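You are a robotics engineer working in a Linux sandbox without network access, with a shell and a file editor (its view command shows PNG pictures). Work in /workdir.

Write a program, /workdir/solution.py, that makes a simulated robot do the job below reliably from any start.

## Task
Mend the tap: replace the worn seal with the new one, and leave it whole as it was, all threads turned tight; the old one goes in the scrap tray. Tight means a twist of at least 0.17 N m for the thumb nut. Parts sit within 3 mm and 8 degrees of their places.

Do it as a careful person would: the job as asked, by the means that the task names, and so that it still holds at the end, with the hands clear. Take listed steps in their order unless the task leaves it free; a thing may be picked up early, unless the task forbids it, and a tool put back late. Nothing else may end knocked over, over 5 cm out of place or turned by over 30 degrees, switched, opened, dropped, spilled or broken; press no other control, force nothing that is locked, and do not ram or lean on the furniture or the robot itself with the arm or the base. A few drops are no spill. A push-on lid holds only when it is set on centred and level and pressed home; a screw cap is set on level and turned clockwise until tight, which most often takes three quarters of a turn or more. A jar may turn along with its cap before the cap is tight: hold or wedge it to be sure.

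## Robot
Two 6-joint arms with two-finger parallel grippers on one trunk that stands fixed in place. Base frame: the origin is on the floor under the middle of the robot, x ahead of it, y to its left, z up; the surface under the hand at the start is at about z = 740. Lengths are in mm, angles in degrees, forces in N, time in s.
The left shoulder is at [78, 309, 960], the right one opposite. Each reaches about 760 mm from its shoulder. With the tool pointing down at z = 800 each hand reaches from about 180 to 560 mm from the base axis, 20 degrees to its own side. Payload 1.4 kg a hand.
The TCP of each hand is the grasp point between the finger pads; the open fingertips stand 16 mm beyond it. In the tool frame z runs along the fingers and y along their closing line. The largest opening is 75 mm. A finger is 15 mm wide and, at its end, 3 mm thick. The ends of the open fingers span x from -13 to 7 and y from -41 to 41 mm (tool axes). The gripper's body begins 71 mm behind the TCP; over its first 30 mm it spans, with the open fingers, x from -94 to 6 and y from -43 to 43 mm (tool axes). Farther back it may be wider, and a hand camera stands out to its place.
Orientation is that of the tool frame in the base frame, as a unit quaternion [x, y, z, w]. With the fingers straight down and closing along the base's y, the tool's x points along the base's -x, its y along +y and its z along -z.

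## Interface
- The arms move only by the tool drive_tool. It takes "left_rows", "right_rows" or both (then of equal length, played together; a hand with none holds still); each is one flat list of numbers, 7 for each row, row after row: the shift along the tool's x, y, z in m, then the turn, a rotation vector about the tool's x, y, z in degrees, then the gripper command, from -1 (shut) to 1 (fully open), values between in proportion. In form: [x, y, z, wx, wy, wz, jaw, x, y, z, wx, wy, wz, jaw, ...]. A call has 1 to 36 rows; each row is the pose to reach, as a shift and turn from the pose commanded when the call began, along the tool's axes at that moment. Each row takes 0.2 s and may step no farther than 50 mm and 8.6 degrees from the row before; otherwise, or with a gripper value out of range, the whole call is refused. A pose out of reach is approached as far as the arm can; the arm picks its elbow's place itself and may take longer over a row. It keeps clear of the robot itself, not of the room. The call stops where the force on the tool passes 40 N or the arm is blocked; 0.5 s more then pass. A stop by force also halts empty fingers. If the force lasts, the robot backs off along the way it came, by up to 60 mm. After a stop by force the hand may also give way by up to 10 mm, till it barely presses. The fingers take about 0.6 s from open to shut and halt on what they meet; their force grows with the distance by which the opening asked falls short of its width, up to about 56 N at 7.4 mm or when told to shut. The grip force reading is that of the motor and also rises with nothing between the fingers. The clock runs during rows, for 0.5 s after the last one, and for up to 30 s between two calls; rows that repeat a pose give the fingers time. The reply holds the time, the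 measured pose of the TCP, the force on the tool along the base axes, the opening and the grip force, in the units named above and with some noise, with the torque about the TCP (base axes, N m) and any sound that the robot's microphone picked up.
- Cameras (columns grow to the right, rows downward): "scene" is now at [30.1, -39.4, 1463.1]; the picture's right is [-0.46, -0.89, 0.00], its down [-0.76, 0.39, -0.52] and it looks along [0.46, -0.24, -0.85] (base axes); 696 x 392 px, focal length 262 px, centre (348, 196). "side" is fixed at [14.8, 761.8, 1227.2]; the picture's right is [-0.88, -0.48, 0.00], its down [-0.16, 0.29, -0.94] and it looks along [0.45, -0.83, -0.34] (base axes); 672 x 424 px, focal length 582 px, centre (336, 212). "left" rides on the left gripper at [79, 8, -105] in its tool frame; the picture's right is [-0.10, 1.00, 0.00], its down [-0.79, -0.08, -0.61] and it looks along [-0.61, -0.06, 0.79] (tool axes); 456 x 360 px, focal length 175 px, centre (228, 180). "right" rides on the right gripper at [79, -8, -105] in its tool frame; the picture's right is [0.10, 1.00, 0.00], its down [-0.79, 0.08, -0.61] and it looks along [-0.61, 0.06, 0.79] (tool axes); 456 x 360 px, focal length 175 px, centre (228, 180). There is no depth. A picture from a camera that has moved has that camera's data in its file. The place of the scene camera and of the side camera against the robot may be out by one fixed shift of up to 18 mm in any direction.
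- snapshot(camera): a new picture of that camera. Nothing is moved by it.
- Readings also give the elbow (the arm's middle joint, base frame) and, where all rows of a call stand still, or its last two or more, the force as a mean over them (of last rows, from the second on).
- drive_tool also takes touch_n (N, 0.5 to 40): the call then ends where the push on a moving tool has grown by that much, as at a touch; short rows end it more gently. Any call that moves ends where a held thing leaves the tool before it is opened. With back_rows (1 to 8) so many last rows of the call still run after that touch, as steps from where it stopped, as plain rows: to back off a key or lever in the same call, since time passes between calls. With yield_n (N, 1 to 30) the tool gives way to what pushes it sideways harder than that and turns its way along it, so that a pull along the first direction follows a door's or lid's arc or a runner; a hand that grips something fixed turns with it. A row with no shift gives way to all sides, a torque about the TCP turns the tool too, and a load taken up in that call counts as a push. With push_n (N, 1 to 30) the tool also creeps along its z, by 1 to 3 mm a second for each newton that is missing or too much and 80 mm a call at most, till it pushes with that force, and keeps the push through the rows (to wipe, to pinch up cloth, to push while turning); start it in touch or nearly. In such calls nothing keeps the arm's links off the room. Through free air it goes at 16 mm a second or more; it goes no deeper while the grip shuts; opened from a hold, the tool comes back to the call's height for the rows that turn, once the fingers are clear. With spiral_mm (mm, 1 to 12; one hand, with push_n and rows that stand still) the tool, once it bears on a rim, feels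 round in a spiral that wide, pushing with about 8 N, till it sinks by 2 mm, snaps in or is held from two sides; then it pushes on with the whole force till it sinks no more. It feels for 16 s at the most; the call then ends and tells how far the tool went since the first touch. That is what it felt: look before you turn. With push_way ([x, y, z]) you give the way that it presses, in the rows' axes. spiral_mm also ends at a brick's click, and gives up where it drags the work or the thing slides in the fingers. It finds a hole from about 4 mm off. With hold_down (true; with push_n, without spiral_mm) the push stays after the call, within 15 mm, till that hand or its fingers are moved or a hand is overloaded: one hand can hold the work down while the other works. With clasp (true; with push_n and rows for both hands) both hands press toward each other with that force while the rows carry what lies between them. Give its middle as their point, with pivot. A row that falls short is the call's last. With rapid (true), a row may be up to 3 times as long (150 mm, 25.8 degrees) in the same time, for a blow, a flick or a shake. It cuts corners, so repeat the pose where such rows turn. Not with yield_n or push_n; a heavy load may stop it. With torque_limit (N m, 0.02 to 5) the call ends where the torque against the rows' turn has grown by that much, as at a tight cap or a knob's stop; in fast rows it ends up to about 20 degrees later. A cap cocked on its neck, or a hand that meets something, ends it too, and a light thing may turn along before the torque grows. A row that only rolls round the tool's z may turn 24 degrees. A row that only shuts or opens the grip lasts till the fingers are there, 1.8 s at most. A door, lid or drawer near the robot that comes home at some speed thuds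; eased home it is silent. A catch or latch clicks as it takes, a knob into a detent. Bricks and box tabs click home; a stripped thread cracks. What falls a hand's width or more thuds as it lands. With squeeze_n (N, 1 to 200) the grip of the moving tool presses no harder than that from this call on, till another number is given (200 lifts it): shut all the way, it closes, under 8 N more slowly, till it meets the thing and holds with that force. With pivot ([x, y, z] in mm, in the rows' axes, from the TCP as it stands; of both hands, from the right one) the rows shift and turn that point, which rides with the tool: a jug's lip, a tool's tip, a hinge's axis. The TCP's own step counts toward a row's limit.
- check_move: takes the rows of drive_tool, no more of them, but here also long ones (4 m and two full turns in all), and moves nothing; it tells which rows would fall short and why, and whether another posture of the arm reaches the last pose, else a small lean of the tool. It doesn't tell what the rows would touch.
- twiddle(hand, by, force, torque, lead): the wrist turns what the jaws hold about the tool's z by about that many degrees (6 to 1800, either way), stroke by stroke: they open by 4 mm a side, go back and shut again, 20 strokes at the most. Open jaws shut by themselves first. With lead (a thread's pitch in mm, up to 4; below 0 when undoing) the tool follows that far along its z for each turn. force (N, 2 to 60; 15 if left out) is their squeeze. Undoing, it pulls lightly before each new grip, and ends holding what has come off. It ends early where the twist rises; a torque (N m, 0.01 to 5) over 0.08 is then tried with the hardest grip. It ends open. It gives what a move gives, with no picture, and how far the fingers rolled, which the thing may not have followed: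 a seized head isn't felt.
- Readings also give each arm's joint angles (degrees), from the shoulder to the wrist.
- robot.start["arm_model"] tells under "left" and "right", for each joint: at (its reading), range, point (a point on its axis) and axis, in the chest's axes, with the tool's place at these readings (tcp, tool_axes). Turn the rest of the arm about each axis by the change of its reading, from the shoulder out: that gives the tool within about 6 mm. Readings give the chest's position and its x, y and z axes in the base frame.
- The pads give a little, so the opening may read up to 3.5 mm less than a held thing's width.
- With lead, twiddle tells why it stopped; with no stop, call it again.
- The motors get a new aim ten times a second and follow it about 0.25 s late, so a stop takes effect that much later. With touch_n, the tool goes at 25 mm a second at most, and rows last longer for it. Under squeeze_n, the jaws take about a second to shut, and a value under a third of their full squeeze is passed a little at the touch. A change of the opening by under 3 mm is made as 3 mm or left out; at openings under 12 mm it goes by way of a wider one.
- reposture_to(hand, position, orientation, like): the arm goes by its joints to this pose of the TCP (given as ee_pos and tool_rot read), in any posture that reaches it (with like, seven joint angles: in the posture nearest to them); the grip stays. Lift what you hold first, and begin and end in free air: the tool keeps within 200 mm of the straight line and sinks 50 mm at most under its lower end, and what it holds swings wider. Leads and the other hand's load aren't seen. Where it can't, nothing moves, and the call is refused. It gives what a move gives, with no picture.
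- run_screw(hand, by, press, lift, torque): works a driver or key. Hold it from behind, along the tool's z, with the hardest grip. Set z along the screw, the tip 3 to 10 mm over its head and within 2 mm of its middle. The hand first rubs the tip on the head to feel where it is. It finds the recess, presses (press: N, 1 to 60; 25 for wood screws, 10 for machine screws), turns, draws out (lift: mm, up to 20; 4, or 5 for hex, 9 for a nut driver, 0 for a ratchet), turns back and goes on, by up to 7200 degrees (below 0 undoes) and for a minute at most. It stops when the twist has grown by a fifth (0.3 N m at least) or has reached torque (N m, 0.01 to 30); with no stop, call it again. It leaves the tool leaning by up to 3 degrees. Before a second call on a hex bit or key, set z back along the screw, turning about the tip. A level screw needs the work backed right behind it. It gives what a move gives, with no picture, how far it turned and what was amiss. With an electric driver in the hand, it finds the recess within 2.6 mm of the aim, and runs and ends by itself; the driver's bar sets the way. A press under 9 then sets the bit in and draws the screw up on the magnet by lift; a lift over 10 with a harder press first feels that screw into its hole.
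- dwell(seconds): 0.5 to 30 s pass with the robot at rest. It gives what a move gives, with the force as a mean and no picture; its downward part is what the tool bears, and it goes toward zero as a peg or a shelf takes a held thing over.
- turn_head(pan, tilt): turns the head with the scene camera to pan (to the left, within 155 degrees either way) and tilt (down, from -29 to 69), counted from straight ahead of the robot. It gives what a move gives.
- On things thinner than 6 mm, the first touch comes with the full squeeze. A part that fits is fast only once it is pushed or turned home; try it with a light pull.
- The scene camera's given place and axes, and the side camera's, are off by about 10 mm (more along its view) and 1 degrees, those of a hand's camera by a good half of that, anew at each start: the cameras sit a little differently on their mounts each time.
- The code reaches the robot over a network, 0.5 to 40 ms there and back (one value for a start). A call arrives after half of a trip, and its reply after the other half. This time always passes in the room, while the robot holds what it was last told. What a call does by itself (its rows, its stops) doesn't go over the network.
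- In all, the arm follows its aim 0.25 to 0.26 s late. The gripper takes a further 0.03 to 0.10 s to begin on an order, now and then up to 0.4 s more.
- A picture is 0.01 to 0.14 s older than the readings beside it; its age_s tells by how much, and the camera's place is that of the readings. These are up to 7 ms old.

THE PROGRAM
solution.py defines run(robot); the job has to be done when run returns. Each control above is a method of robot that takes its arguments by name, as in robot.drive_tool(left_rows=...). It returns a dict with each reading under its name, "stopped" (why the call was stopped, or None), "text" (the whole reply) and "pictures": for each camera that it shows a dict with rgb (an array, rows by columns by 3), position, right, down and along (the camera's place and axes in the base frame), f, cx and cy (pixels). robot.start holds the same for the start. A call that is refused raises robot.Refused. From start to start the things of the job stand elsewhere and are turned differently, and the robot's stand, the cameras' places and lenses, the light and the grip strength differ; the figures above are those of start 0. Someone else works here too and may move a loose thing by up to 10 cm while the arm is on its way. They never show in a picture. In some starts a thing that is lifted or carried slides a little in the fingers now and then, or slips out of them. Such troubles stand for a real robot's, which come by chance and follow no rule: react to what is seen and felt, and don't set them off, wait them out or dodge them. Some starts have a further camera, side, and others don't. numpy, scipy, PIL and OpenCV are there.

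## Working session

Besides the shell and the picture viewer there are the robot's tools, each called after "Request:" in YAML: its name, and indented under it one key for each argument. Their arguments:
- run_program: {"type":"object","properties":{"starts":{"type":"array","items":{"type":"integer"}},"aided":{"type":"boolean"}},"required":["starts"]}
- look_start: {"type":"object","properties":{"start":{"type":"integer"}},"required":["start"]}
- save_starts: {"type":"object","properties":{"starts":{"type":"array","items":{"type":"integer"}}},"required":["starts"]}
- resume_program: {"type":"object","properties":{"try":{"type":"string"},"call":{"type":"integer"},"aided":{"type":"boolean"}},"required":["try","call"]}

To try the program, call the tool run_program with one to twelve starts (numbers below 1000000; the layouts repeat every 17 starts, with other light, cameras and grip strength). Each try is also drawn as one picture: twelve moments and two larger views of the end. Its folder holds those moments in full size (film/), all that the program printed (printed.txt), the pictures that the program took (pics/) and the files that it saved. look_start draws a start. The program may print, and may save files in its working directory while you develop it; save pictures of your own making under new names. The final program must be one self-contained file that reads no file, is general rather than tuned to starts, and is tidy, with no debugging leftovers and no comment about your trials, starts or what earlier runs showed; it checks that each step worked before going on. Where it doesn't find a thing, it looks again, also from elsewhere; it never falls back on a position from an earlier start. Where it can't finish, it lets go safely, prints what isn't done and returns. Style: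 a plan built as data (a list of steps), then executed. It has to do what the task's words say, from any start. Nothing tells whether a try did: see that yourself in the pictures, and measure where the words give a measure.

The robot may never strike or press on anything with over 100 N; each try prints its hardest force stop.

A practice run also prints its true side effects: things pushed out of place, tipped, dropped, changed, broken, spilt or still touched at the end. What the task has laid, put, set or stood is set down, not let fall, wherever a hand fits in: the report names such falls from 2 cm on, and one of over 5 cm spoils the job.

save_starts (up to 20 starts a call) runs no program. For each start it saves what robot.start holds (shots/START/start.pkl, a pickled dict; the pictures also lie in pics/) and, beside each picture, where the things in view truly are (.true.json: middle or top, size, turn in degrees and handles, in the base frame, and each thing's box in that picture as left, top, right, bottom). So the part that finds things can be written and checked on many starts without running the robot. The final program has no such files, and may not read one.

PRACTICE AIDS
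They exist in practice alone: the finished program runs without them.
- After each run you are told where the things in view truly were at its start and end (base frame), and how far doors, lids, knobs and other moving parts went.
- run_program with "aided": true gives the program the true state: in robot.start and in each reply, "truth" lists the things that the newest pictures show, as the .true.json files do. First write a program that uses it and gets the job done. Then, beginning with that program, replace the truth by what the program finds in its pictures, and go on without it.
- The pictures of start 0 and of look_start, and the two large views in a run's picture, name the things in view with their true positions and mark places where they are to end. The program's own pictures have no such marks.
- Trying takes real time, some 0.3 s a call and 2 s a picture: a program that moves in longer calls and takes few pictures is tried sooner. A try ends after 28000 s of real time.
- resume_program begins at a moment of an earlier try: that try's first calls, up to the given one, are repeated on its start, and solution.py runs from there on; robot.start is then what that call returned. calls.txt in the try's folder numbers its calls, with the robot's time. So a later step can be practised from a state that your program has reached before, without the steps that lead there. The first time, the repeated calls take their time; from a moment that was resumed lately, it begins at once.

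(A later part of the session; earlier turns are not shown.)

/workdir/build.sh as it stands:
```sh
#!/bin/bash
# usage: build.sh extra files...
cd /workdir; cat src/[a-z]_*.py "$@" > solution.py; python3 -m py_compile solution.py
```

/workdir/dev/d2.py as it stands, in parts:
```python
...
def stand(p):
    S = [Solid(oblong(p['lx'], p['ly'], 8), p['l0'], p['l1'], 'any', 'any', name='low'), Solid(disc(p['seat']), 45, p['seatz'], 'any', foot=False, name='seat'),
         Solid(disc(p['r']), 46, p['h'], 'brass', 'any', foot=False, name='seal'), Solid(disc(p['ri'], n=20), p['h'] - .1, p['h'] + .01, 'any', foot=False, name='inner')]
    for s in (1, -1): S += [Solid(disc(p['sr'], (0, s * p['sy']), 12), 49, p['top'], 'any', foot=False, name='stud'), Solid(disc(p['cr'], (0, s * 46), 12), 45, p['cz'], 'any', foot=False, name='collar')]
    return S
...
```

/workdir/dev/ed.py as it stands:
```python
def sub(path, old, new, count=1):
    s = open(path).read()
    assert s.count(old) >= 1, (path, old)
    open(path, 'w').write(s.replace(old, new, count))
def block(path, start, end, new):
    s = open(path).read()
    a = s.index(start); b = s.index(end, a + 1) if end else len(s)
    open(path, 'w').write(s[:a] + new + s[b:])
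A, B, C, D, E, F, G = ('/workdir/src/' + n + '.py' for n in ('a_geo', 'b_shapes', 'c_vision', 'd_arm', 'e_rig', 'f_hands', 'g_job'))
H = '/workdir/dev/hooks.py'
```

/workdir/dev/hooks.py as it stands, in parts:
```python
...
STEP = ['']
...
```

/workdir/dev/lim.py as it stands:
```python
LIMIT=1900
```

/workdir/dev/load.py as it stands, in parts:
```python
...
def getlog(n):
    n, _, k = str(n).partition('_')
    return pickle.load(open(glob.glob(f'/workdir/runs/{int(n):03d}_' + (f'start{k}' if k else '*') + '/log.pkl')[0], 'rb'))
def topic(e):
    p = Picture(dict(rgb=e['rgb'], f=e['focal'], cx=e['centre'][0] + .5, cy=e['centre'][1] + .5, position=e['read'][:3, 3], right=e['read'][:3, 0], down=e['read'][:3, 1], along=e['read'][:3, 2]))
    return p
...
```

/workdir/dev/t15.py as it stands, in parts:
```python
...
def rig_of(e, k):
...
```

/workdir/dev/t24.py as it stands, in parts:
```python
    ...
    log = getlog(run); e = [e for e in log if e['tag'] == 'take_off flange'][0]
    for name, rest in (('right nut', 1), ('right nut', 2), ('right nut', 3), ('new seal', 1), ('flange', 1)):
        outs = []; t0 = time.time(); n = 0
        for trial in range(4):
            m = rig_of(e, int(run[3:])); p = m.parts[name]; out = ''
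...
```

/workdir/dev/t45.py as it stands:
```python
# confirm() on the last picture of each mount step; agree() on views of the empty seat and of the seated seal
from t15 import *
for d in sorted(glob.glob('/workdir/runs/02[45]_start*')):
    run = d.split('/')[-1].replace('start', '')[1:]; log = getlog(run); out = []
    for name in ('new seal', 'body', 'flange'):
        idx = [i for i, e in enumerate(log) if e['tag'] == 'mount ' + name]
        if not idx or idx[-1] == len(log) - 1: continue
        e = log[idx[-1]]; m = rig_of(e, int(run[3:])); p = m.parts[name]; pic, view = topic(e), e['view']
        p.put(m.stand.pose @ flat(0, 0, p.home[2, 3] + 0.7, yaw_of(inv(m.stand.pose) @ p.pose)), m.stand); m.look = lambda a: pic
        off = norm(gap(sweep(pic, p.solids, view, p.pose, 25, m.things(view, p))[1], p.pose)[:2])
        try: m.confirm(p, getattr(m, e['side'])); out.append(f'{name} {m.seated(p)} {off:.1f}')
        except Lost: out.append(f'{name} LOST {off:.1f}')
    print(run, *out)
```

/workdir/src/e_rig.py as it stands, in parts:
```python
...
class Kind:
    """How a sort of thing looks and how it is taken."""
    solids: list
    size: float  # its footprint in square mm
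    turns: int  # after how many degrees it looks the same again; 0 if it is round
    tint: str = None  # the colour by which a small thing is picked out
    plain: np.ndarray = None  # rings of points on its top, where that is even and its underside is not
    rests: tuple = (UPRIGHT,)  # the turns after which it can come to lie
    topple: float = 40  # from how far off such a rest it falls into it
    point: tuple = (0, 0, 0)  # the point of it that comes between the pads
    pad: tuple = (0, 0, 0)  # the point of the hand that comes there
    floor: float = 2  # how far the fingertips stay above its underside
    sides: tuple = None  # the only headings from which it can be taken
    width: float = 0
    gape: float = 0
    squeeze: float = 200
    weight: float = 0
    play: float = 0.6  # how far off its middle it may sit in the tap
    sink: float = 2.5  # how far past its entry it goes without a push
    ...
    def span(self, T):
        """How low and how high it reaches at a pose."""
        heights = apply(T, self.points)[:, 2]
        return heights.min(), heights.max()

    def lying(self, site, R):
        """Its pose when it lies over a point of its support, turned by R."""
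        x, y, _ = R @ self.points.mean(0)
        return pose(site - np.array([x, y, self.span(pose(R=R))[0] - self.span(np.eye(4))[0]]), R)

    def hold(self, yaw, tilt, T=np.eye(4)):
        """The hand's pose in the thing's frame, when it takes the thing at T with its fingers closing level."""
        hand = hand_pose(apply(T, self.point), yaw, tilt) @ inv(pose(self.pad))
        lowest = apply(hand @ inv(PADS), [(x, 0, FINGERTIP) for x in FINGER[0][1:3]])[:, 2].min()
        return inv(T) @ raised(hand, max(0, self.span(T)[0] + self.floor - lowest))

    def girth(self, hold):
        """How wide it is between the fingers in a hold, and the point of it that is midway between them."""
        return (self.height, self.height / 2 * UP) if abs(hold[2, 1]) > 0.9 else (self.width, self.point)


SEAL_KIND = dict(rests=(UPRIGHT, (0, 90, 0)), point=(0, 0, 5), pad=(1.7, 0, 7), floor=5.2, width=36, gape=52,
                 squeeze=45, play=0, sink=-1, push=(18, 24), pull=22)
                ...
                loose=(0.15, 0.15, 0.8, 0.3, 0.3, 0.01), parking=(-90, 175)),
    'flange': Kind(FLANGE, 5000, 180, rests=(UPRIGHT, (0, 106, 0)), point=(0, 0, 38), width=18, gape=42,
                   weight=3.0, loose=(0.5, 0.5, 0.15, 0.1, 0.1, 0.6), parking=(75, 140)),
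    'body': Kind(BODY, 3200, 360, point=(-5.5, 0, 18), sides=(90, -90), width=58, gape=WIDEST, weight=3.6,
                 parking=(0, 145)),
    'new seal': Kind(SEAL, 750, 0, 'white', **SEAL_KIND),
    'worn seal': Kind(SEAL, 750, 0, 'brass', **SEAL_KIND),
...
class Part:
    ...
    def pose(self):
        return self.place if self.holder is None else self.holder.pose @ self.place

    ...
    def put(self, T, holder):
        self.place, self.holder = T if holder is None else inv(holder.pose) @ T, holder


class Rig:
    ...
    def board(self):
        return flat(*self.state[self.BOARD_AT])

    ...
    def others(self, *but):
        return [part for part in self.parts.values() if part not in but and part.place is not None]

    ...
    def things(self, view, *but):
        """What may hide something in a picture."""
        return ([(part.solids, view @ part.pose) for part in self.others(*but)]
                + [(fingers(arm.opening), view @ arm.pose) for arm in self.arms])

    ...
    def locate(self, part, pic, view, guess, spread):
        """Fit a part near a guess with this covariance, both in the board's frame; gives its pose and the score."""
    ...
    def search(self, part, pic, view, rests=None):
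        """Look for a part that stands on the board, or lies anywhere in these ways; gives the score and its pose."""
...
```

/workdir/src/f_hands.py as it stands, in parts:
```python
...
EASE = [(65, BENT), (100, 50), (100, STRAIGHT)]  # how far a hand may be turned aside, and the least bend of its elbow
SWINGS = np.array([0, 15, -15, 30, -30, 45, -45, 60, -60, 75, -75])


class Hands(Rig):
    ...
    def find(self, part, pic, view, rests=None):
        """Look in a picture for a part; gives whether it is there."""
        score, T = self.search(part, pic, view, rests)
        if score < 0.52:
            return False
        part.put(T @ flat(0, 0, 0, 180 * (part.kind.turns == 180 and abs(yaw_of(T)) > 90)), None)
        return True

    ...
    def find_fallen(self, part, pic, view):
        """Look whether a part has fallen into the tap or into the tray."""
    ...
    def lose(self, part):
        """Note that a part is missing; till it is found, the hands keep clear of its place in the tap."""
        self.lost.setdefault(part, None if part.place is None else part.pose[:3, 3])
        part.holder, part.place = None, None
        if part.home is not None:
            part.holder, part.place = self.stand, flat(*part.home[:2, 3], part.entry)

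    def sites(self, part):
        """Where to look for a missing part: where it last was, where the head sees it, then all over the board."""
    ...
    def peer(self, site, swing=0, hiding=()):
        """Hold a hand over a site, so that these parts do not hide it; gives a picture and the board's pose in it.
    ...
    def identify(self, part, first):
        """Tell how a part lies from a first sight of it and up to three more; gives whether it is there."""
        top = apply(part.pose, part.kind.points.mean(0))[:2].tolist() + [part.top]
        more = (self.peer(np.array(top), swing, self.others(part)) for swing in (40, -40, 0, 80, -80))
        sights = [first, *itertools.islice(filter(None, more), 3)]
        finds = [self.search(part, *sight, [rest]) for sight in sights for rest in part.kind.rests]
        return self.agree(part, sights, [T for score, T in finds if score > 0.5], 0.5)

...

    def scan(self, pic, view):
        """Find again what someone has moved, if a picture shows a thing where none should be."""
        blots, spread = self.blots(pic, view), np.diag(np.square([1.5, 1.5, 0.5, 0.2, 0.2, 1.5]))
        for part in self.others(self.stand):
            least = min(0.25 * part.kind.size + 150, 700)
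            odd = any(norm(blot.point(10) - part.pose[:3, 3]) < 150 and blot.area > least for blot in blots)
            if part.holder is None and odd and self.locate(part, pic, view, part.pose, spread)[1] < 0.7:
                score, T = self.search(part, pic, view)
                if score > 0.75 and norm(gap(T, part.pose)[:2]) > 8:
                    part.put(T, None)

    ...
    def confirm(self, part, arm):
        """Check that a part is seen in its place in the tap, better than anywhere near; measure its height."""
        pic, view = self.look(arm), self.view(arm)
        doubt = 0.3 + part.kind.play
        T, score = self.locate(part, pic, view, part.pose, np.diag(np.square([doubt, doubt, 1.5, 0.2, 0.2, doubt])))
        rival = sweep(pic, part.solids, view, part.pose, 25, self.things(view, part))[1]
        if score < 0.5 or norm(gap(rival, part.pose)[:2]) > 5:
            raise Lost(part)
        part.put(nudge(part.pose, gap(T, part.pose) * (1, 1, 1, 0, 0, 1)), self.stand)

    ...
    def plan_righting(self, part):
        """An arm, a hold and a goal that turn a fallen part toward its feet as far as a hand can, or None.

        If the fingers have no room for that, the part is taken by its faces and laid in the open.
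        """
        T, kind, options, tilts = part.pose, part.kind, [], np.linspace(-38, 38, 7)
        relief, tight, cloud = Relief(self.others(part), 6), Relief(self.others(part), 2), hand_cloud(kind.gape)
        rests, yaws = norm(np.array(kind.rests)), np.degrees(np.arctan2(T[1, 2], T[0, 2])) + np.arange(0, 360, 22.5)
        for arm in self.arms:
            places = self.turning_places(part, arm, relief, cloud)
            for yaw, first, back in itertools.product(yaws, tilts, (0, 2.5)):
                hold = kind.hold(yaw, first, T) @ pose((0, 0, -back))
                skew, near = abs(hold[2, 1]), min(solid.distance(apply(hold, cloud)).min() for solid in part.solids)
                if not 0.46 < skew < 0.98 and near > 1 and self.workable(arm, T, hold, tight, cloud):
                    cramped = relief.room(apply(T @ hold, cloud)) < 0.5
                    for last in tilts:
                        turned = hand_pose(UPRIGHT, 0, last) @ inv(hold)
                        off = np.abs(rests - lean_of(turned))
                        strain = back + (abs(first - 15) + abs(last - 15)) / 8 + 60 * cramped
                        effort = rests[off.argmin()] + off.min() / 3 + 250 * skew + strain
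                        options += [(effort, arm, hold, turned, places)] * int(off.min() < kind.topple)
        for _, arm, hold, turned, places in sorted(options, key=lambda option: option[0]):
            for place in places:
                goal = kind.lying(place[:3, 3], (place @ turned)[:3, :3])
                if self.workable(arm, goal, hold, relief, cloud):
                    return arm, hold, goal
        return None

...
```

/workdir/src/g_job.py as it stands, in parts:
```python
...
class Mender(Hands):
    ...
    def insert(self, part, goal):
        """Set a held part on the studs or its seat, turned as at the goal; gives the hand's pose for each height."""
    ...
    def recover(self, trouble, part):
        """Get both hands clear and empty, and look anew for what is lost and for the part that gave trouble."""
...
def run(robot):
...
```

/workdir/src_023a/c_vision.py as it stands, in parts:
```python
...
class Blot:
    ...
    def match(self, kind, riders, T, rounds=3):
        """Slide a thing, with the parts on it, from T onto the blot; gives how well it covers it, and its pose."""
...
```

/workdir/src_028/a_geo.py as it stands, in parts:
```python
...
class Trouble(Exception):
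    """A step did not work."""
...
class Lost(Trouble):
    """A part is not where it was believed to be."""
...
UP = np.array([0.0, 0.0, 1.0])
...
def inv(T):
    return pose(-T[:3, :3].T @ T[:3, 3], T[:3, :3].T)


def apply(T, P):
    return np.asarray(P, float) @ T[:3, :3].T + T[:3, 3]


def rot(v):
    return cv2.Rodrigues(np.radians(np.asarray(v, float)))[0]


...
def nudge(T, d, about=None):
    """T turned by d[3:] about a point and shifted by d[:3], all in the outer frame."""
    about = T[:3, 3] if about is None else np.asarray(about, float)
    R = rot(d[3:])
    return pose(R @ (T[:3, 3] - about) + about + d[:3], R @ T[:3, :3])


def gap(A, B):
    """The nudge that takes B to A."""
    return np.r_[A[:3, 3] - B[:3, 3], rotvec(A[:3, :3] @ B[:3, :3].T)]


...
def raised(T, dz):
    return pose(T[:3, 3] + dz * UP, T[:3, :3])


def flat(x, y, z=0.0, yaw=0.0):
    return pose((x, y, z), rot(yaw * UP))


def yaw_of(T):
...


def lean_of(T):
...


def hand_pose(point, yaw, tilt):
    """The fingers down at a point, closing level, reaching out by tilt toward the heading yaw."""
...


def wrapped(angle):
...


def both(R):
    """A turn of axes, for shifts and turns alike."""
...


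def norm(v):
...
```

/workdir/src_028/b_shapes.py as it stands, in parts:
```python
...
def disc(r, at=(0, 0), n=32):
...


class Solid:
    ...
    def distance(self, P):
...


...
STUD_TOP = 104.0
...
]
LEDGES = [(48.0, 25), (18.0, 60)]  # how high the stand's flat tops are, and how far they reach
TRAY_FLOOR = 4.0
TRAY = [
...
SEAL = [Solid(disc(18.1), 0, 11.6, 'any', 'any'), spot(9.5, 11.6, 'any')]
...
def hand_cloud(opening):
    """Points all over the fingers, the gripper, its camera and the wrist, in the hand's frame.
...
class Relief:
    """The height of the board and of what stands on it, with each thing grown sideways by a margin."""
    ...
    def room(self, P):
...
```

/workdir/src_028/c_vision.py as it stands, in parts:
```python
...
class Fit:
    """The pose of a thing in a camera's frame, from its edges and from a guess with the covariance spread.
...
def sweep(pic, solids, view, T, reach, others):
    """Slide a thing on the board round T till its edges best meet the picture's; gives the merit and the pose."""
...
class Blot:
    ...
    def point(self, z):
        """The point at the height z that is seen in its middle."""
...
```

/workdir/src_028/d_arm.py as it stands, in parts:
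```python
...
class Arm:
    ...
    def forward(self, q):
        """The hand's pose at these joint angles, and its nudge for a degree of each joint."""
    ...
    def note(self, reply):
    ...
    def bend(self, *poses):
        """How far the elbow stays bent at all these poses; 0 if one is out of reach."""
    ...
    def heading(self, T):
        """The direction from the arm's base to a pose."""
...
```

```bash
cd /workdir && python3 - <<'E'
import sys; sys.path.insert(0,'dev')
from ed import *
sub(B, "LEDGES = [(48.0, 25), (18.0, 60)]  # how high the stand's flat tops are, and how far they reach\n", "")
sub(E, "    topple: float = 40", "    ledges: tuple = ()  # the heights at which it can come to lie on the stand, and how far off the middle\n    topple: float = 40")
sub(E, """point=(0, 0, 38), width=18, gape=42,
                   weight=3.0, loose=(0.5, 0.5, 0.15, 0.1, 0.1, 0.6), parking=(75, 140)),""", """point=(0, 0, 38), width=18, gape=42,
                   weight=3.0, loose=(0.5, 0.5, 0.15, 0.1, 0.1, 0.6), parking=(75, 140),
                   ledges=((84, 30), (94, 20), (STUD_TOP, 20))),""")
sub(E, "                 parking=(0, 145)),", "                 parking=(0, 145), ledges=((53, 15), (66, 20), (82, 20), (STUD_TOP - 5, 20))),")
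sub(E, "'new seal': Kind(SEAL, 750, 0, 'white', **SEAL_KIND)", "'new seal': Kind(SEAL, 750, 0, 'white', ledges=((48, 25), (18, 60)), **SEAL_KIND)")
sub(F, "SWINGS = np.array([0, 15, -15, 30, -30, 45, -45, 60, -60, 75, -75])\n", "SWINGS = np.array([0, 15, -15, 30, -30, 45, -45, 60, -60, 75, -75])\nLEANS = [np.eye(3), *(rot((*way, 0)) for lean in (11, 22) for way in disc(lean, n=6))]\n")
block(F, "        return self.agree(part, sights, [T for score", "    def scan(self", '''        return self.agree(part, sights, [T for score, T in finds if score > 0.35], 0.5)

    def find_on_stand(self, part):
        """Look from three sides whether a part that does not stand out from the stand lies on top of it."""
        self.lose(part)
        if not part.kind.ledges or self.lost[part] is None or norm(self.lost[part][:2]) > 110:
            return False
        site, guesses = raised(self.stand.pose, part.kind.ledges[0][0])[:3, 3], []
        sights = list(filter(None, (self.peer(site, swing) for swing in (0, 40, -40))))
        for (pic, view), (z, reach) in itertools.product(sights, part.kind.ledges):
            poses = [self.stand.pose @ flat(0, 0, z, yaw) for yaw in range(0, part.kind.turns or 1, 10)]
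            matches = [sweep(pic, part.solids, view, T, reach, self.things(view, part)) for T in poses]
            guesses.append(max(matches, key=lambda match: match[0])[1])
        return self.agree(part, sights, guesses, 0.62)

    def agree(self, part, sights, guesses, least):
        """Put a part at the guess that suits all the sights best, if one has the least merit; gives whether so.

        A large part that fits badly may be leaning on something.
        """
        kind, rated = part.kind, [self.rate(part, sights, guess) for guess in guesses]
        merit, best = max(rated, key=lambda rating: rating[0], default=(0, None))
        if rated and kind.tint is None and merit < 0.8:
            site = np.r_[apply(best, kind.points.mean(0))[:2], kind.span(best)[0]]
            for guess in [kind.lying(site, lean @ best[:3, :3]) for lean in LEANS]:
                rating, T = self.rate(part, sights, self.fuse(part, sights, guess))
                if rating - 0.06 > merit:
                    merit, best = rating - 0.06, T
        if merit > least:
            part.put(best, None)
        return merit > least

    def rate(self, part, sights, guess):
        """How well a guess suits several sights of a part, and the guess set right sideways."""
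        spread = np.diag(np.square([1.5, 1.5, 0.5, 0.2, 0.2, 2]))
        fits = [self.locate(part, *sight, guess, spread) for sight in sights]
        return (np.mean([score - norm(gap(T, guess)[:3]) / 50 for T, score in fits]),
                nudge(guess, np.median([gap(T, guess) for T, _ in fits], 0) * (1, 1, 0, 0, 0, 1)))

    def fuse(self, part, sights, T):
        """Fit a part to several sights at once, with its height and its lean free."""
        for share in 1.0, 0.6, 0.3:
            spread = np.diag(np.square(share * np.array([3, 3, 3, 4, 4, 3])))
            gain, pull = np.linalg.inv(spread), np.zeros(6)
            for pic, view in sights:
                fit = Fit(pic, part.solids, view @ T, both(view) @ spread @ both(view).T, self.things(view, part))
                weight = both(view).T @ fit.gain @ both(view)
                gain, pull = gain + weight, pull + weight @ gap(inv(view) @ fit.T, T)
            T = nudge(T, np.linalg.solve(gain, pull))
        return T

    def seek(self, part):
        """Look for a missing part till a hand has seen it from near."""
        for count, sight in enumerate(filter(None, map(self.peer, self.sites(part)))):
            if (self.find_fallen(part, *sight)
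                    or self.find(part, *sight, part.kind.rests) and self.identify(part, sight)
                    or count == 0 and self.find_on_stand(part)):
                del self.lost[part]
                part.stray = True
                return
            self.lose(part)
        raise Trouble(f'the {part.name} is nowhere to be seen')

''')
block(F, "        T, score = self.locate(part, pic, view, part.pose, np.diag(np.square([doubt, doubt, 1.5, 0.2, 0.2, doubt])))", "        part.put(nudge(part.pose, gap(T, part.pose) * (1, 1, 1, 0, 0, 1)), self.stand)", '''        spread = np.diag(np.square([doubt, doubt, 1.5, 0.2, 0.2, doubt]))
        T, score = self.locate(part, pic, view, part.pose, spread)
        rival = sweep(pic, part.solids, view, part.pose, 25, self.things(view, part))[1]
        rival, challenge = self.locate(part, pic, view, rival, spread + np.diag([2, 2, 0, 2, 2, 0]))
        if score < 0.5 or norm(gap(rival, part.pose)[:2]) > 5 and challenge > score:
            raise Lost(part)
''')
E
cat dev/t15.py | head -30
cat > dev/t52.py <<'E'
# leaning parts: identify / find_on_stand on logged views
from t15 import *
def truth(e, name):
    nm = {'flange': 'nozzle flange', 'body': 'valve body'}.get(name, name)
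    b = [t for t in e['truth'] if t['name'] == 'green parts board']
    return [(np.array(t['centre']) - (np.array(b[0]['centre']) + (0, 0, 6) if b else 0), t['yaw'] + 90, t['tilt']) for t in e['truth'] if t['name'] == nm]
def show(p, e):
    mid = {'body': (-5.5, -16, 17), 'flange': (0, 0, 29)}.get(p.name, (0, 0, 6))
    return f"{apply(p.pose, mid).round(1)} yaw {yaw_of(p.pose):.0f} lean {lean_of(p.pose):.0f} | true {truth(e, p.name)}"
def case(run, name, ns, mode):
    log = [e for e in getlog(run) if e['side'] != 'scene' and ns[0] <= e['n'] <= ns[1]]
    e = log[-1]; m = rig_of(e, int(run[3:])); p = m.parts[name]; t = time.time()
    sights = [(topic(x), x['view']) for x in log]; p.holder, p.place = None, None
    if mode == 'id':
        finds = [m.search(p, *sight, [rest]) for sight in sights for rest in p.kind.rests]
        ok = m.agree(p, sights, [T for s, T in finds if s > 0.35], 0.5)
    else:
        it = iter(sights); m.peer = lambda *a: next(it, None); m.lost[p] = np.zeros(3); ok = m.find_on_stand(p)
    print(run, name, len(sights), mode, ok, ok and show(p, e), ok and f'merit {m.rate(p, sights, p.pose)[0]:.2f}', f'{time.time() - t:.0f}s', flush=True)
if __name__ == '__main__':
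    for c in eval(sys.argv[1]): case(*c)
E
cd dev; for r in 136 134 135 132 140; do echo $r; grep -E "look#|FORCED|STOPPED|FOUND|nowhere" ../runs/028_start$r/printed.txt | awk '/FORCED|STOPPED/{n=0; print; f=1; next} f&&n<9{n++; printf "%s %s %s | ", $1,$3,$4} n==9&&f{print ""; f=0}'; done
```

```text
# t15.py : rest hypotheses on logged pictures
from load import *
import time
class R:
    def __init__(s, start): s.start = start
def rig_of(e, k):
    m = Mender(R(pickle.load(open(f"/workdir/shots/{k % 17}/start.pkl", 'rb'))))
    m.believe(e['state'].copy())
    for a in m.arms:
        T, a.opening = e['hands'][a.side]; a.q = a.joints(T)
        if a.side == e['side']: a.q, a.mount = e['q'].copy(), e['mount']
        if a.q is None: a.q = a.joints(inv(m.board) @ m.resting(a))
    for name, p in m.parts.items():
        if name == 'stand': continue
        T = e['parts'].get(name); p.holder, p.place = None, T
        if T is not None and p.home is not None and norm((inv(m.stand.pose) @ T - p.home)[:2, 3]) < 3 and T[2, 3] > 40: p.put(T, m.stand)
    return m
def by_tip(m, part, pic, view):
    out = []
    for tip in part.kind.rests:
        s, T = m.search(part, pic, view, [tip])
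        out.append(f'{norm(tip):.0f}:{s:.2f}@{apply(T, (0, 0, 8)).round(0) if s else ""}')
    return out
if __name__ == '__main__':
  for run, name, idx in (('22_44', 'right nut', [109, 111, 110]), ('20_33', 'right nut', [25, 28, 29, 30]), ('22_43', 'right nut', [128, 129]), ('22_35', 'left nut', None), ('22_46', 'right nut', None), ('22_50', 'left nut', None), ('22_41', 'left nut', None)):
    log = getlog(run)
    idx = idx or [i for i, e in enumerate(log) if e['tag'] == 'screw ' + name][:2]
    for i in idx:
        e = log[i]; m = rig_of(e, int(run[3:])); t0 = time.time(); p = m.parts[name]
        print(run, i, e['side'], 'blots', [(b.point(8)[:2].round(0), round(b.area)) for b in m.blots(topic(e), e['view'], p)], '\n    ', *by_tip(m, p, topic(e), e['view']), f'{time.time() - t0:.1f}s')
136
   STOPPED 226 stopped in row 9 (right hand): the held thing left the tool; the commanded pose is now the measured one
[230 look#38 r | [235 look#40 r | [237 look#41 r | [240 look#42 r | [243 look#43 r | [243 FOUND flange | [246 look#44 l | [248 look#45 l | [250 look#46 l | 
   FORCED DROP at row 20
[295 look#56 r | [295 FOUND worn | [298 look#57 r | [300 look#58 r | [302 look#59 r | [308 look#60 r | [311 look#61 r | [314 look#62 r | [317 look#63 r | 
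134
   FORCED DROP at row 10
[241 look#42 l | [246 look#44 l | [248 look#45 l | [250 look#46 l | [253 look#47 l | [253 FOUND body | [256 look#48 r | [258 look#49 r | [261 look#50 r | 
135
   FORCED DROP at row 15
[250 look#44 l | [252 look#45 l | [254 look#46 l | [256 look#47 l | [256 FOUND body | [260 look#48 r | [262 look#49 r | [264 look#50 r | [274 look#51 r | 
   FORCED DROP at row 20
[434 look#97 l | [436 look#98 l | [439 look#99 l | [442 look#100 l | [448 look#102 l | [450 look#103 l | [452 look#104 l | [455 look#105 l | [458 look#106 l | 
132
   FORCED DROP at row 11
[239 look#42 l | [244 look#44 l | [246 look#45 l | [249 look#46 l | [252 look#47 l | [255 look#48 r | [258 look#49 r | [261 look#50 l | [264 look#51 l | 
140
   FORCED DROP at row 10
[270 look#49 r | [272 look#50 r | [275 look#51 r | [278 look#52 r | [278 FOUND worn | [280 look#53 r | [282 look#54 r | [284 look#55 r | [289 look#56 r | 
   FORCED DROP at row 16
[385 look#80 l | [390 look#82 l | [392 look#83 l | [395 look#84 l | [399 look#85 r | [402 look#86 r | [405 look#87 l | [408 look#88 l | [411 look#89 l | 
```

```bash
cd /workdir/dev && export OMP_NUM_THREADS=1; (python3 t52.py "[('28_136','flange',(235,243),'id'),('28_136','flange',(453,462),'id'),('28_134','body',(246,253),'id'),('28_135','body',(250,256),'id'),('25_104','flange',(222,228),'id'),('25_107','flange',(203,211),'id'),('28_139','flange',(440,451),'id')]" > /tmp/a.txt 2>&1 &  python3 t52.py "[('28_135','flange',(434,439),'st'),('28_140','body',(385,392),'st'),('28_136','flange',(230,237),'st'),('25_104','flange',(222,226),'st'),('28_131','body',(375,384),'id'),('28_132','body',(239,246),'id'),('28_134','body',(241,248),'st')]" > /tmp/b.txt 2>&1; wait); cat /tmp/a.txt /tmp/b.txt
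```

```text
28_136 flange 4 id True [  52.9 -111.7   39.4] yaw 172 lean 12 | true [(array([  52., -110.,   41.]), -8.0, 12)] merit 0.89 42s
28_136 flange 4 id True [  52.6 -112.5   39.3] yaw 172 lean 12 | true [(array([  52., -111.,   41.]), -8.0, 12)] merit 0.88 42s
28_134 body 4 id True [ 29.  134.1  25.7] yaw 58 lean 14 | true [(array([ 30., 133.,  23.]), 58.0, 16)] merit 0.71 40s
28_135 body 4 id True [ 22.9 114.6  23.9] yaw 65 lean 8 | true [(array([ 24., 115.,  21.]), 65.0, 8)] merit 0.84 38s
25_104 flange 4 id True [  76.3 -102.9   29. ] yaw 140 lean 0 | true [(array([  75., -102.,   29.]), -40.0, 0)] merit 0.85 19s
25_107 flange 4 id True [80.5 62.3 29. ] yaw 1 lean 0 | true [(array([80., 62., 29.]), 1.0, 0)] merit 0.84 19s
28_139 flange 4 id True [ 91.  164.4  17.7] yaw -61 lean 106 | true [(array([ 91., 164.,  16.]), 119.0, 106)] merit 0.79 39s
28_135 flange 3 st True [ -0.5  11.8 133. ] yaw 2 lean 0 | true [(array([ -1.,  12., 134.]), 2.0, 0)] merit 0.84 12s
28_140 body 3 st False False False 26s
28_136 flange 3 st False False False 20s
25_104 flange 3 st False False False 29s
28_131 body 4 id True [123.4  42.5  17. ] yaw 144 lean 0 | true [(array([104.,  17.,  17.]), -36.0, 180)] merit 0.66 39s
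28_132 body 3 id False False False 10s
28_134 body 3 st False False False 32s
```

```bash
cd /workdir/dev && export OMP_NUM_THREADS=1; cat > t53.py <<'E'
from t15 import *
from collections import Counter
log = [e for e in getlog('28_139') if e['n'] == 451][-1]; m = rig_of(log, 139); p = m.parts['flange']
p.put(p.kind.lying(np.array([90., 166, 0]), rot(119 * UP) @ rot((0, 106, 0))), None)
sights = [(topic(x), x['view']) for x in getlog('28_139') if 440 <= x['n'] <= 451 and x['side'] != 'scene']
p.put(m.search(p, *sights[-1], [(0, 106, 0)])[1], None)
print(p.pose.round(2), {k: v.pose[:3, 3].round() for k, v in m.parts.items()}, m.board[:3, 3])
T, kind = p.pose, p.kind; tight, cloud = Relief(m.others(p), 2), hand_cloud(kind.gape)
yaws = np.degrees(np.arctan2(T[1, 2], T[0, 2])) + np.arange(0, 360, 22.5)
for arm in m.arms:
  for yaw in yaws:
    out = []
    for first in np.linspace(-38, 38, 7):
        hold = kind.hold(yaw, first, T)
        skew, near = abs(hold[2, 1]), min(solid.distance(apply(hold, cloud)).min() for solid in p.solids)
        hand = T @ hold
        out.append(f"{first:.0f}: n{near:.0f} r{tight.room(apply(hand, cloud)):.0f} b{arm.bend(hand):.0f}/{arm.bend(raised(hand, 74)):.0f}")
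    if not 0.46 < skew < 0.98: print(arm.side, round(wrapped(yaw)), 'rel', round(wrapped(yaw - arm.heading(T))), f'skew {skew:.2f}', ' | '.join(out))
E
python3 t53.py & (sed -i 's/02\[45\]_start/02[58]_start/' t45.py; sed -i "s/if not idx or idx\[-1\] == len(log) - 1: continue/if not idx or (idx[-1] == len(log) - 1): continue/" t45.py; python3 t45.py > /tmp/b.txt 2>&1); wait; cat /tmp/b.txt
```

```text
[[ -0.13   0.87   0.47  77.3 ]
 [  0.24   0.49  -0.84 189.91]
 [ -0.96   0.    -0.28  25.67]
 [  0.     0.     0.     1.  ]] {'stand': array([-1., -0.,  0.]), 'tray': array([   1., -267.,    0.]), 'new seal': array([-1., -0., 46.]), 'worn seal': array([   4., -266.,    4.]), 'body': array([-1.,  0., 50.]), 'flange': array([ 77., 190.,  26.]), 'left nut': array([-92., 182.,   0.]), 'right nut': array([ -91., -184.,    0.])} [474.98  43.87 747.18]
left -61 rel -54 skew 0.00 -38: n12 r-281 b0/0 | -25: n12 r-255 b0/0 | -13: n12 r6 b0/0 | 0: n11 r7 b0/0 | 13: n5 r5 b45/32 | 25: n-1 r4 b66/59 | 38: n-4 r4 b79/75
left -38 rel -32 skew 0.37 -38: n4 r-286 b0/0 | -25: n4 r-255 b0/0 | -13: n5 r-230 b0/0 | 0: n1 r7 b0/0 | 13: n-4 r5 b48/36 | 25: n-4 r4 b74/68 | 38: n-4 r4 b92/88
left 97 rel 103 skew 0.37 -38: n-4 r5 b56/53 | -25: n-4 r5 b56/51 | -13: n-4 r6 b53/45 | 0: n-4 r7 b45/33 | 13: n-4 r5 b30/0 | 25: n-4 r4 b0/0 | 38: n-2 r4 b0/0
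left 119 rel 126 skew 0.00 -38: n-4 r5 b0/0 | -25: n-4 r5 b0/0 | -13: n-4 r6 b0/0 | 0: n-4 r7 b0/0 | 13: n-4 r5 b0/0 | 25: n-1 r4 b0/0 | 38: n5 r-242 b0/0
left 142 rel 148 skew 0.37 -38: n-4 r5 b0/0 | -25: n-4 r5 b0/0 | -13: n-4 r6 b0/0 | 0: n-4 r7 b0/0 | 13: n-4 r-216 b0/0 | 25: n-4 r-247 b0/0 | 38: n-2 r-280 b0/0
left -83 rel -77 skew 0.37 -38: n4 r3 b0/0 | -25: n4 r5 b0/0 | -13: n5 r6 b0/0 | 0: n1 r7 b0/0 | 13: n-4 r5 b41/22 | 25: n-4 r4 b51/40 | 38: n-4 r4 b56/49
right -61 rel -109 skew 0.00 -38: n12 r-281 b0/0 | -25: n12 r-255 b0/0 | -13: n12 r6 b0/0 | 0: n11 r7 b0/0 | 13: n5 r5 b0/0 | 25: n-1 r4 b0/0 | 38: n-4 r4 b0/0
right -38 rel -86 skew 0.37 -38: n4 r-286 b0/0 | -25: n4 r-255 b0/0 | -13: n5 r-230 b0/0 | 0: n1 r7 b0/0 | 13: n-4 r5 b0/0 | 25: n-4 r4 b0/0 | 38: n-4 r4 b0/0
right 97 rel 49 skew 0.37 -38: n-4 r5 b0/0 | -25: n-4 r5 b0/0 | -13: n-4 r6 b0/0 | 0: n-4 r7 b0/0 | 13: n-4 r5 b0/0 | 25: n-4 r4 b0/0 | 38: n-2 r4 b0/0
right 119 rel 71 skew 0.00 -38: n-4 r5 b0/0 | -25: n-4 r5 b0/0 | -13: n-4 r6 b0/0 | 0: n-4 r7 b0/0 | 13: n-4 r5 b0/0 | 25: n-1 r4 b0/0 | 38: n5 r-242 b0/0
right 142 rel 94 skew 0.37 -38: n-4 r5 b0/0 | -25: n-4 r5 b0/0 | -13: n-4 r6 b0/0 | 0: n-4 r7 b0/0 | 13: n-4 r-216 b0/0 | 25: n-4 r-247 b0/0 | 38: n-2 r-280 b0/0
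right -83 rel -131 skew 0.37 -38: n4 r3 b0/0 | -25: n4 r5 b0/0 | -13: n5 r6 b0/0 | 0: n1 r7 b0/0 | 13: n-4 r5 b0/0 | 25: n-4 r4 b0/0 | 38: n-4 r4 b0/0
25_102 new seal True 1.0 body True 0.5 flange True 0.4
25_103 new seal True 0.9 body True 2.0 flange True 0.8
25_104 new seal True 0.7 body True 1.3 flange True 0.2
25_105 new seal True 1.4 body True 0.9 flange True 1.6
25_106 new seal True 1.3 body True 0.2 flange True 1.5
25_107 new seal True 1.3 body True 1.4 flange True 1.0
25_108 new seal True 0.4 body True 1.4 flange True 0.6
25_109 new seal True 1.2 body True 1.9 flange True 0.6
25_110 new seal True 0.7 body True 1.3 flange True 1.6
25_111 new seal True 1.4 body True 0.3 flange True 0.6
25_112 new seal True 0.9 body True 1.5 flange True 0.4
25_113 new seal True 0.3 body True 1.3 flange True 1.7
28_129
28_130
28_131 new seal True 1.2
28_132
28_133
28_134 new seal True 1.3
28_135 new seal True 1.3 body True 1.6
28_136 new seal True 1.2 body True 2.1
28_137 new seal True 0.3 body True 1.4
28_138 new seal True 1.3 body True 1.5
28_139 new seal True 0.8 body True 0.2
28_140 new seal True 0.9
```

```bash
cd /workdir && python3 - <<'E'
import sys; sys.path.insert(0,'dev')
from ed import *
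sub(E, "    pad: tuple = (0, 0, 0)", "    spare: float = 0  # how much farther up its axis it can be taken as well\n    pad: tuple = (0, 0, 0)")
sub(E, "point=(0, 0, 38), width=18, gape=42,\n                   weight=3.0,", "point=(0, 0, 38), spare=11, width=18,\n                   gape=42, weight=3.0,")
sub(E, "    def hold(self, yaw, tilt, T=np.eye(4)):", "    def hold(self, yaw, tilt, T=np.eye(4), up=0):")
sub(E, "hand_pose(apply(T, self.point), yaw, tilt)", "hand_pose(apply(T, self.point + up * UP), yaw, tilt)")
sub(E, "        return (self.height, self.height / 2 * UP) if abs(hold[2, 1]) > 0.9 else (self.width, self.point)",
       "        if abs(hold[2, 1]) > 0.9:\n            return self.height, self.height / 2 * UP\n        return self.width, (*self.point[:2], hold[2, 3])")
sub(F, """            for yaw, first, back in itertools.product(yaws, tilts, (0, 2.5)):
                hold = kind.hold(yaw, first, T) @ pose((0, 0, -back))
""", """            for yaw, first, back, up in itertools.product(yaws, tilts, (0, 2.5), {0, kind.spare}):
                hold = kind.hold(yaw, first, T, up) @ pose((0, 0, -back))
""")
sub(F, "strain = back + (abs", "strain = back + up + (abs")
E
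cat dev/blob.sh; grep -n -E "^ *(449|450|451|452) " runs/028_start139/calls.txt | cut -c1-120; ls runs/028_start139 | head -30
cd dev; sed "s/(('right nut', 1), ('right nut', 2), ('right nut', 3), ('new seal', 1), ('flange', 1))/(('flange', 1),)/; s/range(4):\$/range(7):/" t24.py > t54.py; export OMP_NUM_THREADS=1; timeout 400 python3 t54.py 28_139 > /tmp/a.txt 2>&1 & timeout 400 python3 t54.py 28_135 > /tmp/b.txt 2>&1; wait; cat /tmp/a.txt /tmp/b.txt
```

```text
#!/bin/bash
# blob.sh runs/NNN/ck_x.pkl -> dev/blob.py
echo "BLOB = '$(base64 -w0 $1)'" > /workdir/dev/blob.py
python3 -c "import pickle;print('call', pickle.load(open('$1','rb'))['n'])"
449:449 834.4 s snapshot
450:450 839.4 s drive_tool
451:451 839.5 s snapshot
452:452 866.1 s drive_tool
calls.txt
ck_0.pkl
ck_1.pkl
ck_10.pkl
ck_11.pkl
ck_2.pkl
ck_3.pkl
ck_4.pkl
ck_5.pkl
ck_6.pkl
ck_7.pkl
ck_8.pkl
ck_9.pkl
film
film.png
log.pkl
pics
printed.txt
raw.pkl
solution.py
28_139 flange 106.0 [' l13/13>106 l38/38>30', ' r25/25>106 r38/38>30', ' r38/38>30', ' l38/38>30', ' l38/38>30', ' l25/25>106 l38/38>30', ' r38/38>30'] 3.9s
28_135 flange 106.0 [' l13/13>106 l38/38>30', ' l25/25>106 l38/38>30', ' l38/38>30', ' l38/38>30', ' l38/38>30', ' l25/25>106 l38/38>30', ' r25/25>106 l38/38>30'] 3.9s
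```

```bash
cd /workdir && cat > dev/resync.py <<'E'

_restore = restore
def restore(spy):
    last = spy.last; rig, k = _restore(spy)
    for a in rig.arms: a.note(last); a.stale = True; a.jaw = 75.0; a.travel += 30; a.command = a.forward(a.q)[0]
    p = rig.parts[MISSING]; p.put(flat(*WHERE), None); STEP[0] = 'resync'; rig.recover(Lost(p), p)
    return rig, k
E
dev/blob.sh runs/028_start139/ck_10.pkl; echo "MISSING, WHERE, LAST = 'flange', (80, 180), 11" > dev/arg.py; ./build.sh dev/hooks.py dev/blob.py dev/resync.py dev/arg.py dev/lim.py
```

```text
call 421
```

Request:
resume_program:
  try: "028_start139"
  call: 450
  aided: true

```text
start 139: the program ran to its end; ended at 1143 s after 133 calls; force stops 0; side effects: none; picture: runs/029_start139/film.png
truly, at the start (base frame, mm): new seal middle [543.0, 260.0, 758.0], turned -7.0 degrees; valve body middle [466.0, 34.0, 819.0], turned -90.0 degrees; nozzle flange middle [472.0, 50.0, 865.0], turned -90.0 degrees; thumb nut middle [472.0, 96.0, 853.0], turned -90.0 degrees; thumb nut middle [472.0, 4.0, 853.0], turned -90.0 degrees; tap scrap top [472.0, -215.0, 756.0], turned -90.0 degrees; scrap tray middle [472.0, -215.0, 766.0], turned -90.0 degrees; tap stand middle [472.0, 50.0, 804.0], turned -90.0 degrees; green parts board middle [472.0, 50.0, 746.0], turned -90.0 degrees
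truly, at the end (base frame, mm): new seal middle [471.0, 51.0, 804.0], turned -64.0 degrees; valve body middle [465.0, 34.0, 819.0], turned -89.0 degrees; nozzle flange middle [470.0, 50.0, 865.0], turned -88.0 degrees; thumb nut middle [380.0, 232.0, 760.0], turned -28.0 degrees; thumb nut middle [381.0, -131.0, 760.0], turned -135.0 degrees; worn seal middle [475.0, -215.0, 762.0], turned -150.0 degrees; tap scrap top [472.0, -215.0, 756.0], turned -90.0 degrees; tap stand middle [470.0, 51.0, 804.0], turned -89.0 degrees; green parts board middle [472.0, 50.0, 746.0], turned -90.0 degrees; tap leaflet middle [768.0, 21.0, 873.0], turned -104.0 degrees; scrap tray middle [472.0, -215.0, 766.0], turned -90.0 degrees
                                                                                                                                                                                                                                                                                                                                                                                                                                                                                                                                                                                                                                                                                                                                                                                                                                                                                                                                                                                                                                                                                                                                                                                                                                                                                                                                                                                                                                                                                                                                                                                                                                                                                                                                      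                                                                                                                                                                                                                                                                                                                                                                                                                                                                                                                                                                                                                                                                                                                                                                                                                                                            .
```

```bash
cd /workdir; grep -E "RIGHTING|FOUND|PLAN|STOP|grip|^(mount|Not)|END|DIP" runs/029_start139/printed.txt | cut -c1-200; grep -E "^\[[0-9]+ [0-9]+s\]    flange" runs/029_start139/printed.txt | awk '{k=$1; if(k!=p){print} p=k}' | cut -c1-170 | head -50; grep -n -E "^(242|243|244|245) " runs/028_start136/calls.txt;  grep -n -E "^(25[1-4]) " runs/028_start134/calls.txt; grep -n -E "^(43[0-4]) " runs/028_start135/calls.txt
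```

```text
[433 864s] FOUND flange [ 76.57 192.27  25.67] lean 106 None true-est [ 0.9 -3.9 -1.7] yaw 119 tilt 106
[433 864s] RIGHTING flange 106 ('left', 'tilts', 25, 25, 'goal', array([-15.26, 263.23,  25.67]), 'lean', 106)
[445 911s]    grip 0 17.3 59.7 shift [-0.6 -0.2  0.1]
[458 932s]    grip 42 42.2 0.0 shift [-0.1 -0.   0. ]
[468 957s] FOUND flange [-16.37 260.07  25.67] lean 106 None true-est [ 0.3 -3.2 -1.7] yaw 90 tilt 106
[468 957s] RIGHTING flange 106 ('left', 'tilts', 38, 38, 'goal', array([-15.15, 252.08,  11.69]), 'lean', 30)
[482 1007s]    grip 0 17.6 60.0 shift [-0.3  0.1  0.1]
[496 1031s]    grip 42 41.6 0.1 shift [-0.5 -0.1  0. ]
[506 1056s] FOUND flange [-14.25 245.55   0.  ] lean 0 None true-est [ 0.2 -1.5  0. ] yaw 91 tilt 0
[506 1056s] PLAN flange ('left', 'yaw', 0, 'tilt', 20, 'goal', array([-1.33,  0.43, 84.  ]), 1, 'hand yaw', -90)
[517 1099s]    grip 0 17.6 60.1 shift [ 0.  0. -0.]
[545 1133s]    DIP 14.9 [ -1.2   0.6 -12.9   0.7   1.3   0. ] F [-7.3  4.6 -3.5]
[552 1141s]    grip 42 41.6 0.1 shift [-1.1  0.6 -0.6]
[554 1143s] END real 432
[426 846s]    flange [-1.4  4.2 85.3] [ 0.  -0.   1.3] moved [-0.  -0.   1.3] score 0.05 true-est [ 92.4 159.8 -98.3] yaw 119 tilt 106
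[433 864s]    flange [ 76.4 190.3  25.7] [ 55.6  94.6 -42. ] moved [ 0. -0.  0.] score 0.73 true-est [ 1.  -1.9 -1.8] yaw 119 tilt 106
[436 900s]    flange [ 77.8 193.2  25.6] [ 55.8  94.4 -42.1] moved [ 1.2  1.  -0.1] score 0.92 true-est [-0.3 -4.8 -1.7] yaw 119 tilt 106
[438 902s]    flange [ 77.9 193.3  25.4] [ 55.7  94.4 -42.1] moved [ 0.1  0.1 -0.2] score 0.91 true-est [-0.4 -4.9 -1.5] yaw 119 tilt 106
[440 905s]    flange [ 77.9 193.2  25.1] [ 55.9  94.5 -42.1] moved [ 0.  -0.1 -0.2] score 0.74 true-est [-0.3 -4.7 -1.2] yaw 119 tilt 106
[446 911s]    flange [ 79.  193.6  25.3] [ 56.2  94.7 -42. ] moved [-0.2  0.5  0.1] score 0.87 true-est [-1.3 -4.2 -1.1] yaw 119 tilt 106
[449 915s]    flange [ 75.9 193.8  45.7] [ 56.1  95.4 -42.2] moved [-0.2 -0.   0.1] score 0.89 true-est [-0.2 -4.4 -0.3] yaw 119 tilt 106
[452 921s]    flange [-13.1 262.5 104.3] [ 79.8  80.2 -60.5] moved [-0. -0.  0.] score 0.79 true-est [ 1.7 -2.4 -1.8] yaw 91 tilt 105
[454 925s]    flange [-13.  263.9  45.6] [ 79.8  81.4 -60.2] moved [-0.   0.1  0. ] score 0.8 true-est [ 0.4 -5.  -1.6] yaw 91 tilt 105
[462 942s]    flange [-1.7  2.6 83. ] [-0.   0.   1.1] moved [-0.  0. -1.] score 0.25 true-est [-14.3 226.4 -96. ] yaw 90 tilt 106
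[468 957s]    flange [ 25.6 228.1   0. ] [-0.   0.  90.1] moved [ 0.1 -0.   0. ] score 0.47 true-est [-41.6   0.9 -13. ] yaw 90 tilt 106
[471 994s]    flange [-16.8 258.8  25.7] [ 80.6  81.  -60.8] moved [-0.5 -1.2  0. ] score 0.69 true-est [ 0.7 -1.9 -1.7] yaw 90 tilt 106
[473 996s]    flange [-16.7 258.7  25.7] [ 80.8  80.9 -61. ] moved [ 0.1 -0.1  0. ] score 0.66 true-est [ 0.7 -1.8 -1.8] yaw 90 tilt 106
[475 999s]    flange [-16.7 258.5  26.1] [ 80.8  80.9 -60.9] moved [-0.  -0.3  0.3] score 0.83 true-est [ 0.7 -1.6 -2.1] yaw 90 tilt 106
[483 1007s]    flange [-15.8 257.8  26.1] [ 79.2  79.6 -61.8] moved [-0.  -0.2  0. ] score 0.76 true-est [ 0.7 -0.7 -3.1] yaw 90 tilt 106
[487 1013s]    flange [-19.8 257.7  41.2] [ 78.1  80.1 -62.9] moved [ 0.  -0.  -0.1] score 0.79 true-est [ 0.7 -0.5 -2.5] yaw 91 tilt 106
[490 1023s]    flange [-15.2 259.9  87.1] [ 24.3  24.1 -87.1] moved [0.  0.1 0. ] score 0.83 true-est [ 1.2 -4.  -3. ] yaw 90 tilt 34
[492 1025s]    flange [-15.  251.   31.9] [ 22.7  23.9 -87.2] moved [-0.1  0.1  0. ] score 0.83 true-est [ 0.6 -3.6 -2.1] yaw 91 tilt 33
[500 1041s]    flange [-1.4  0.6 86.8] [ 0.  -0.   1.1] moved [-0.  -0.   2.8] score 0.34 true-est [-12.6 243.4 -86.8] yaw 91 tilt 0
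[506 1056s]    flange [-13.8 245.9   0.2] [-0.1 -0.  90.3] moved [-0.  -0.   0.2] score 0.84 true-est [-0.2 -1.9 -0.2] yaw 91 tilt 0
[508 1089s]    flange [-14.8 245.1   0.4] [-0.  -0.1 90.7] moved [-0.5 -0.5  0.4] score 0.95 true-est [ 0.8 -1.1 -0.4] yaw 91 tilt 0
[510 1091s]    flange [-15.2 245.3   0.8] [ 0.  -0.1 90.7] moved [-0.4  0.2  0.4] score 0.93 true-est [ 1.2 -1.3 -0.8] yaw 91 tilt 0
[512 1093s]    flange [-15.2 245.    0.7] [ 0.  -0.1 90.7] moved [ 0.  -0.3 -0.1] score 0.94 true-est [ 1.2 -0.9 -0.7] yaw 91 tilt 0
[518 1099s]    flange [-14.8 245.1   0.8] [-0.2 -0.3 90.8] moved [ 0.   0.2 -0. ] score 0.93 true-est [ 1.  -1.  -0.8] yaw 91 tilt 0
[521 1103s]    flange [-17.2 245.1  21.9] [ 0.1  0.1 90.7] moved [0.1 0.  0. ] score 0.9 true-est [ 1.2 -1.1  0.1] yaw 91 tilt 1
[524 1110s]    flange [  2.1   2.6 117. ] [ 0.7 -0.4  1. ] moved [-0.1  0.  -0.1] score 0.91 true-est [-0.9 -0.3  0. ] yaw 1 tilt 2
[531 1118s]    flange [  0.4  -2.  110.2] [-0.   0.6  1.2] moved [-0.  0. -0.] score 0.92 true-est [-0.7  0.  -0.2] yaw 1 tilt 1
[538 1125s]    flange [  0.3  -1.1 109. ] [0.3 0.8 1.6] moved [-0. -0. -0.] score 0.9 true-est [-0.7  0.2 -0. ] yaw 2 tilt 1
[546 1133s]    flange [-1.4  0.3 98. ] [1.  1.8 1. ] moved [-0. -0. -0.] score 0.91 true-est [-1.5  0.2 -0. ] yaw 1 tilt 2
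[550 1138s]    flange [-1.   0.2 84.7] [-0.   0.1  1.4] moved [-0.  -0.1 -0. ] score 0.83 true-est [-1.1 -0.2  0.3] yaw 2 tilt 0
[554 1143s]    flange [-1.1  0.4 85. ] [-0.   0.   1.4] moved [0.  0.2 0.3] score 0.84 true-est [-1.  -0.4 -1. ] yaw 2 tilt 0
242:242 527.3 s drive_tool
243:243 527.3 s snapshot
244:244 552.0 s drive_tool
245:245 559.0 s drive_tool
251:251 523.8 s drive_tool
252:252 527.3 s drive_tool
253:253 527.3 s snapshot
254:254 545.7 s drive_tool
430:430 827.3 s drive_tool
431:431 828.4 s drive_tool
432:432 829.1 s reposture_to
433:433 833.0 s drive_tool
434:434 833.0 s snapshot
```

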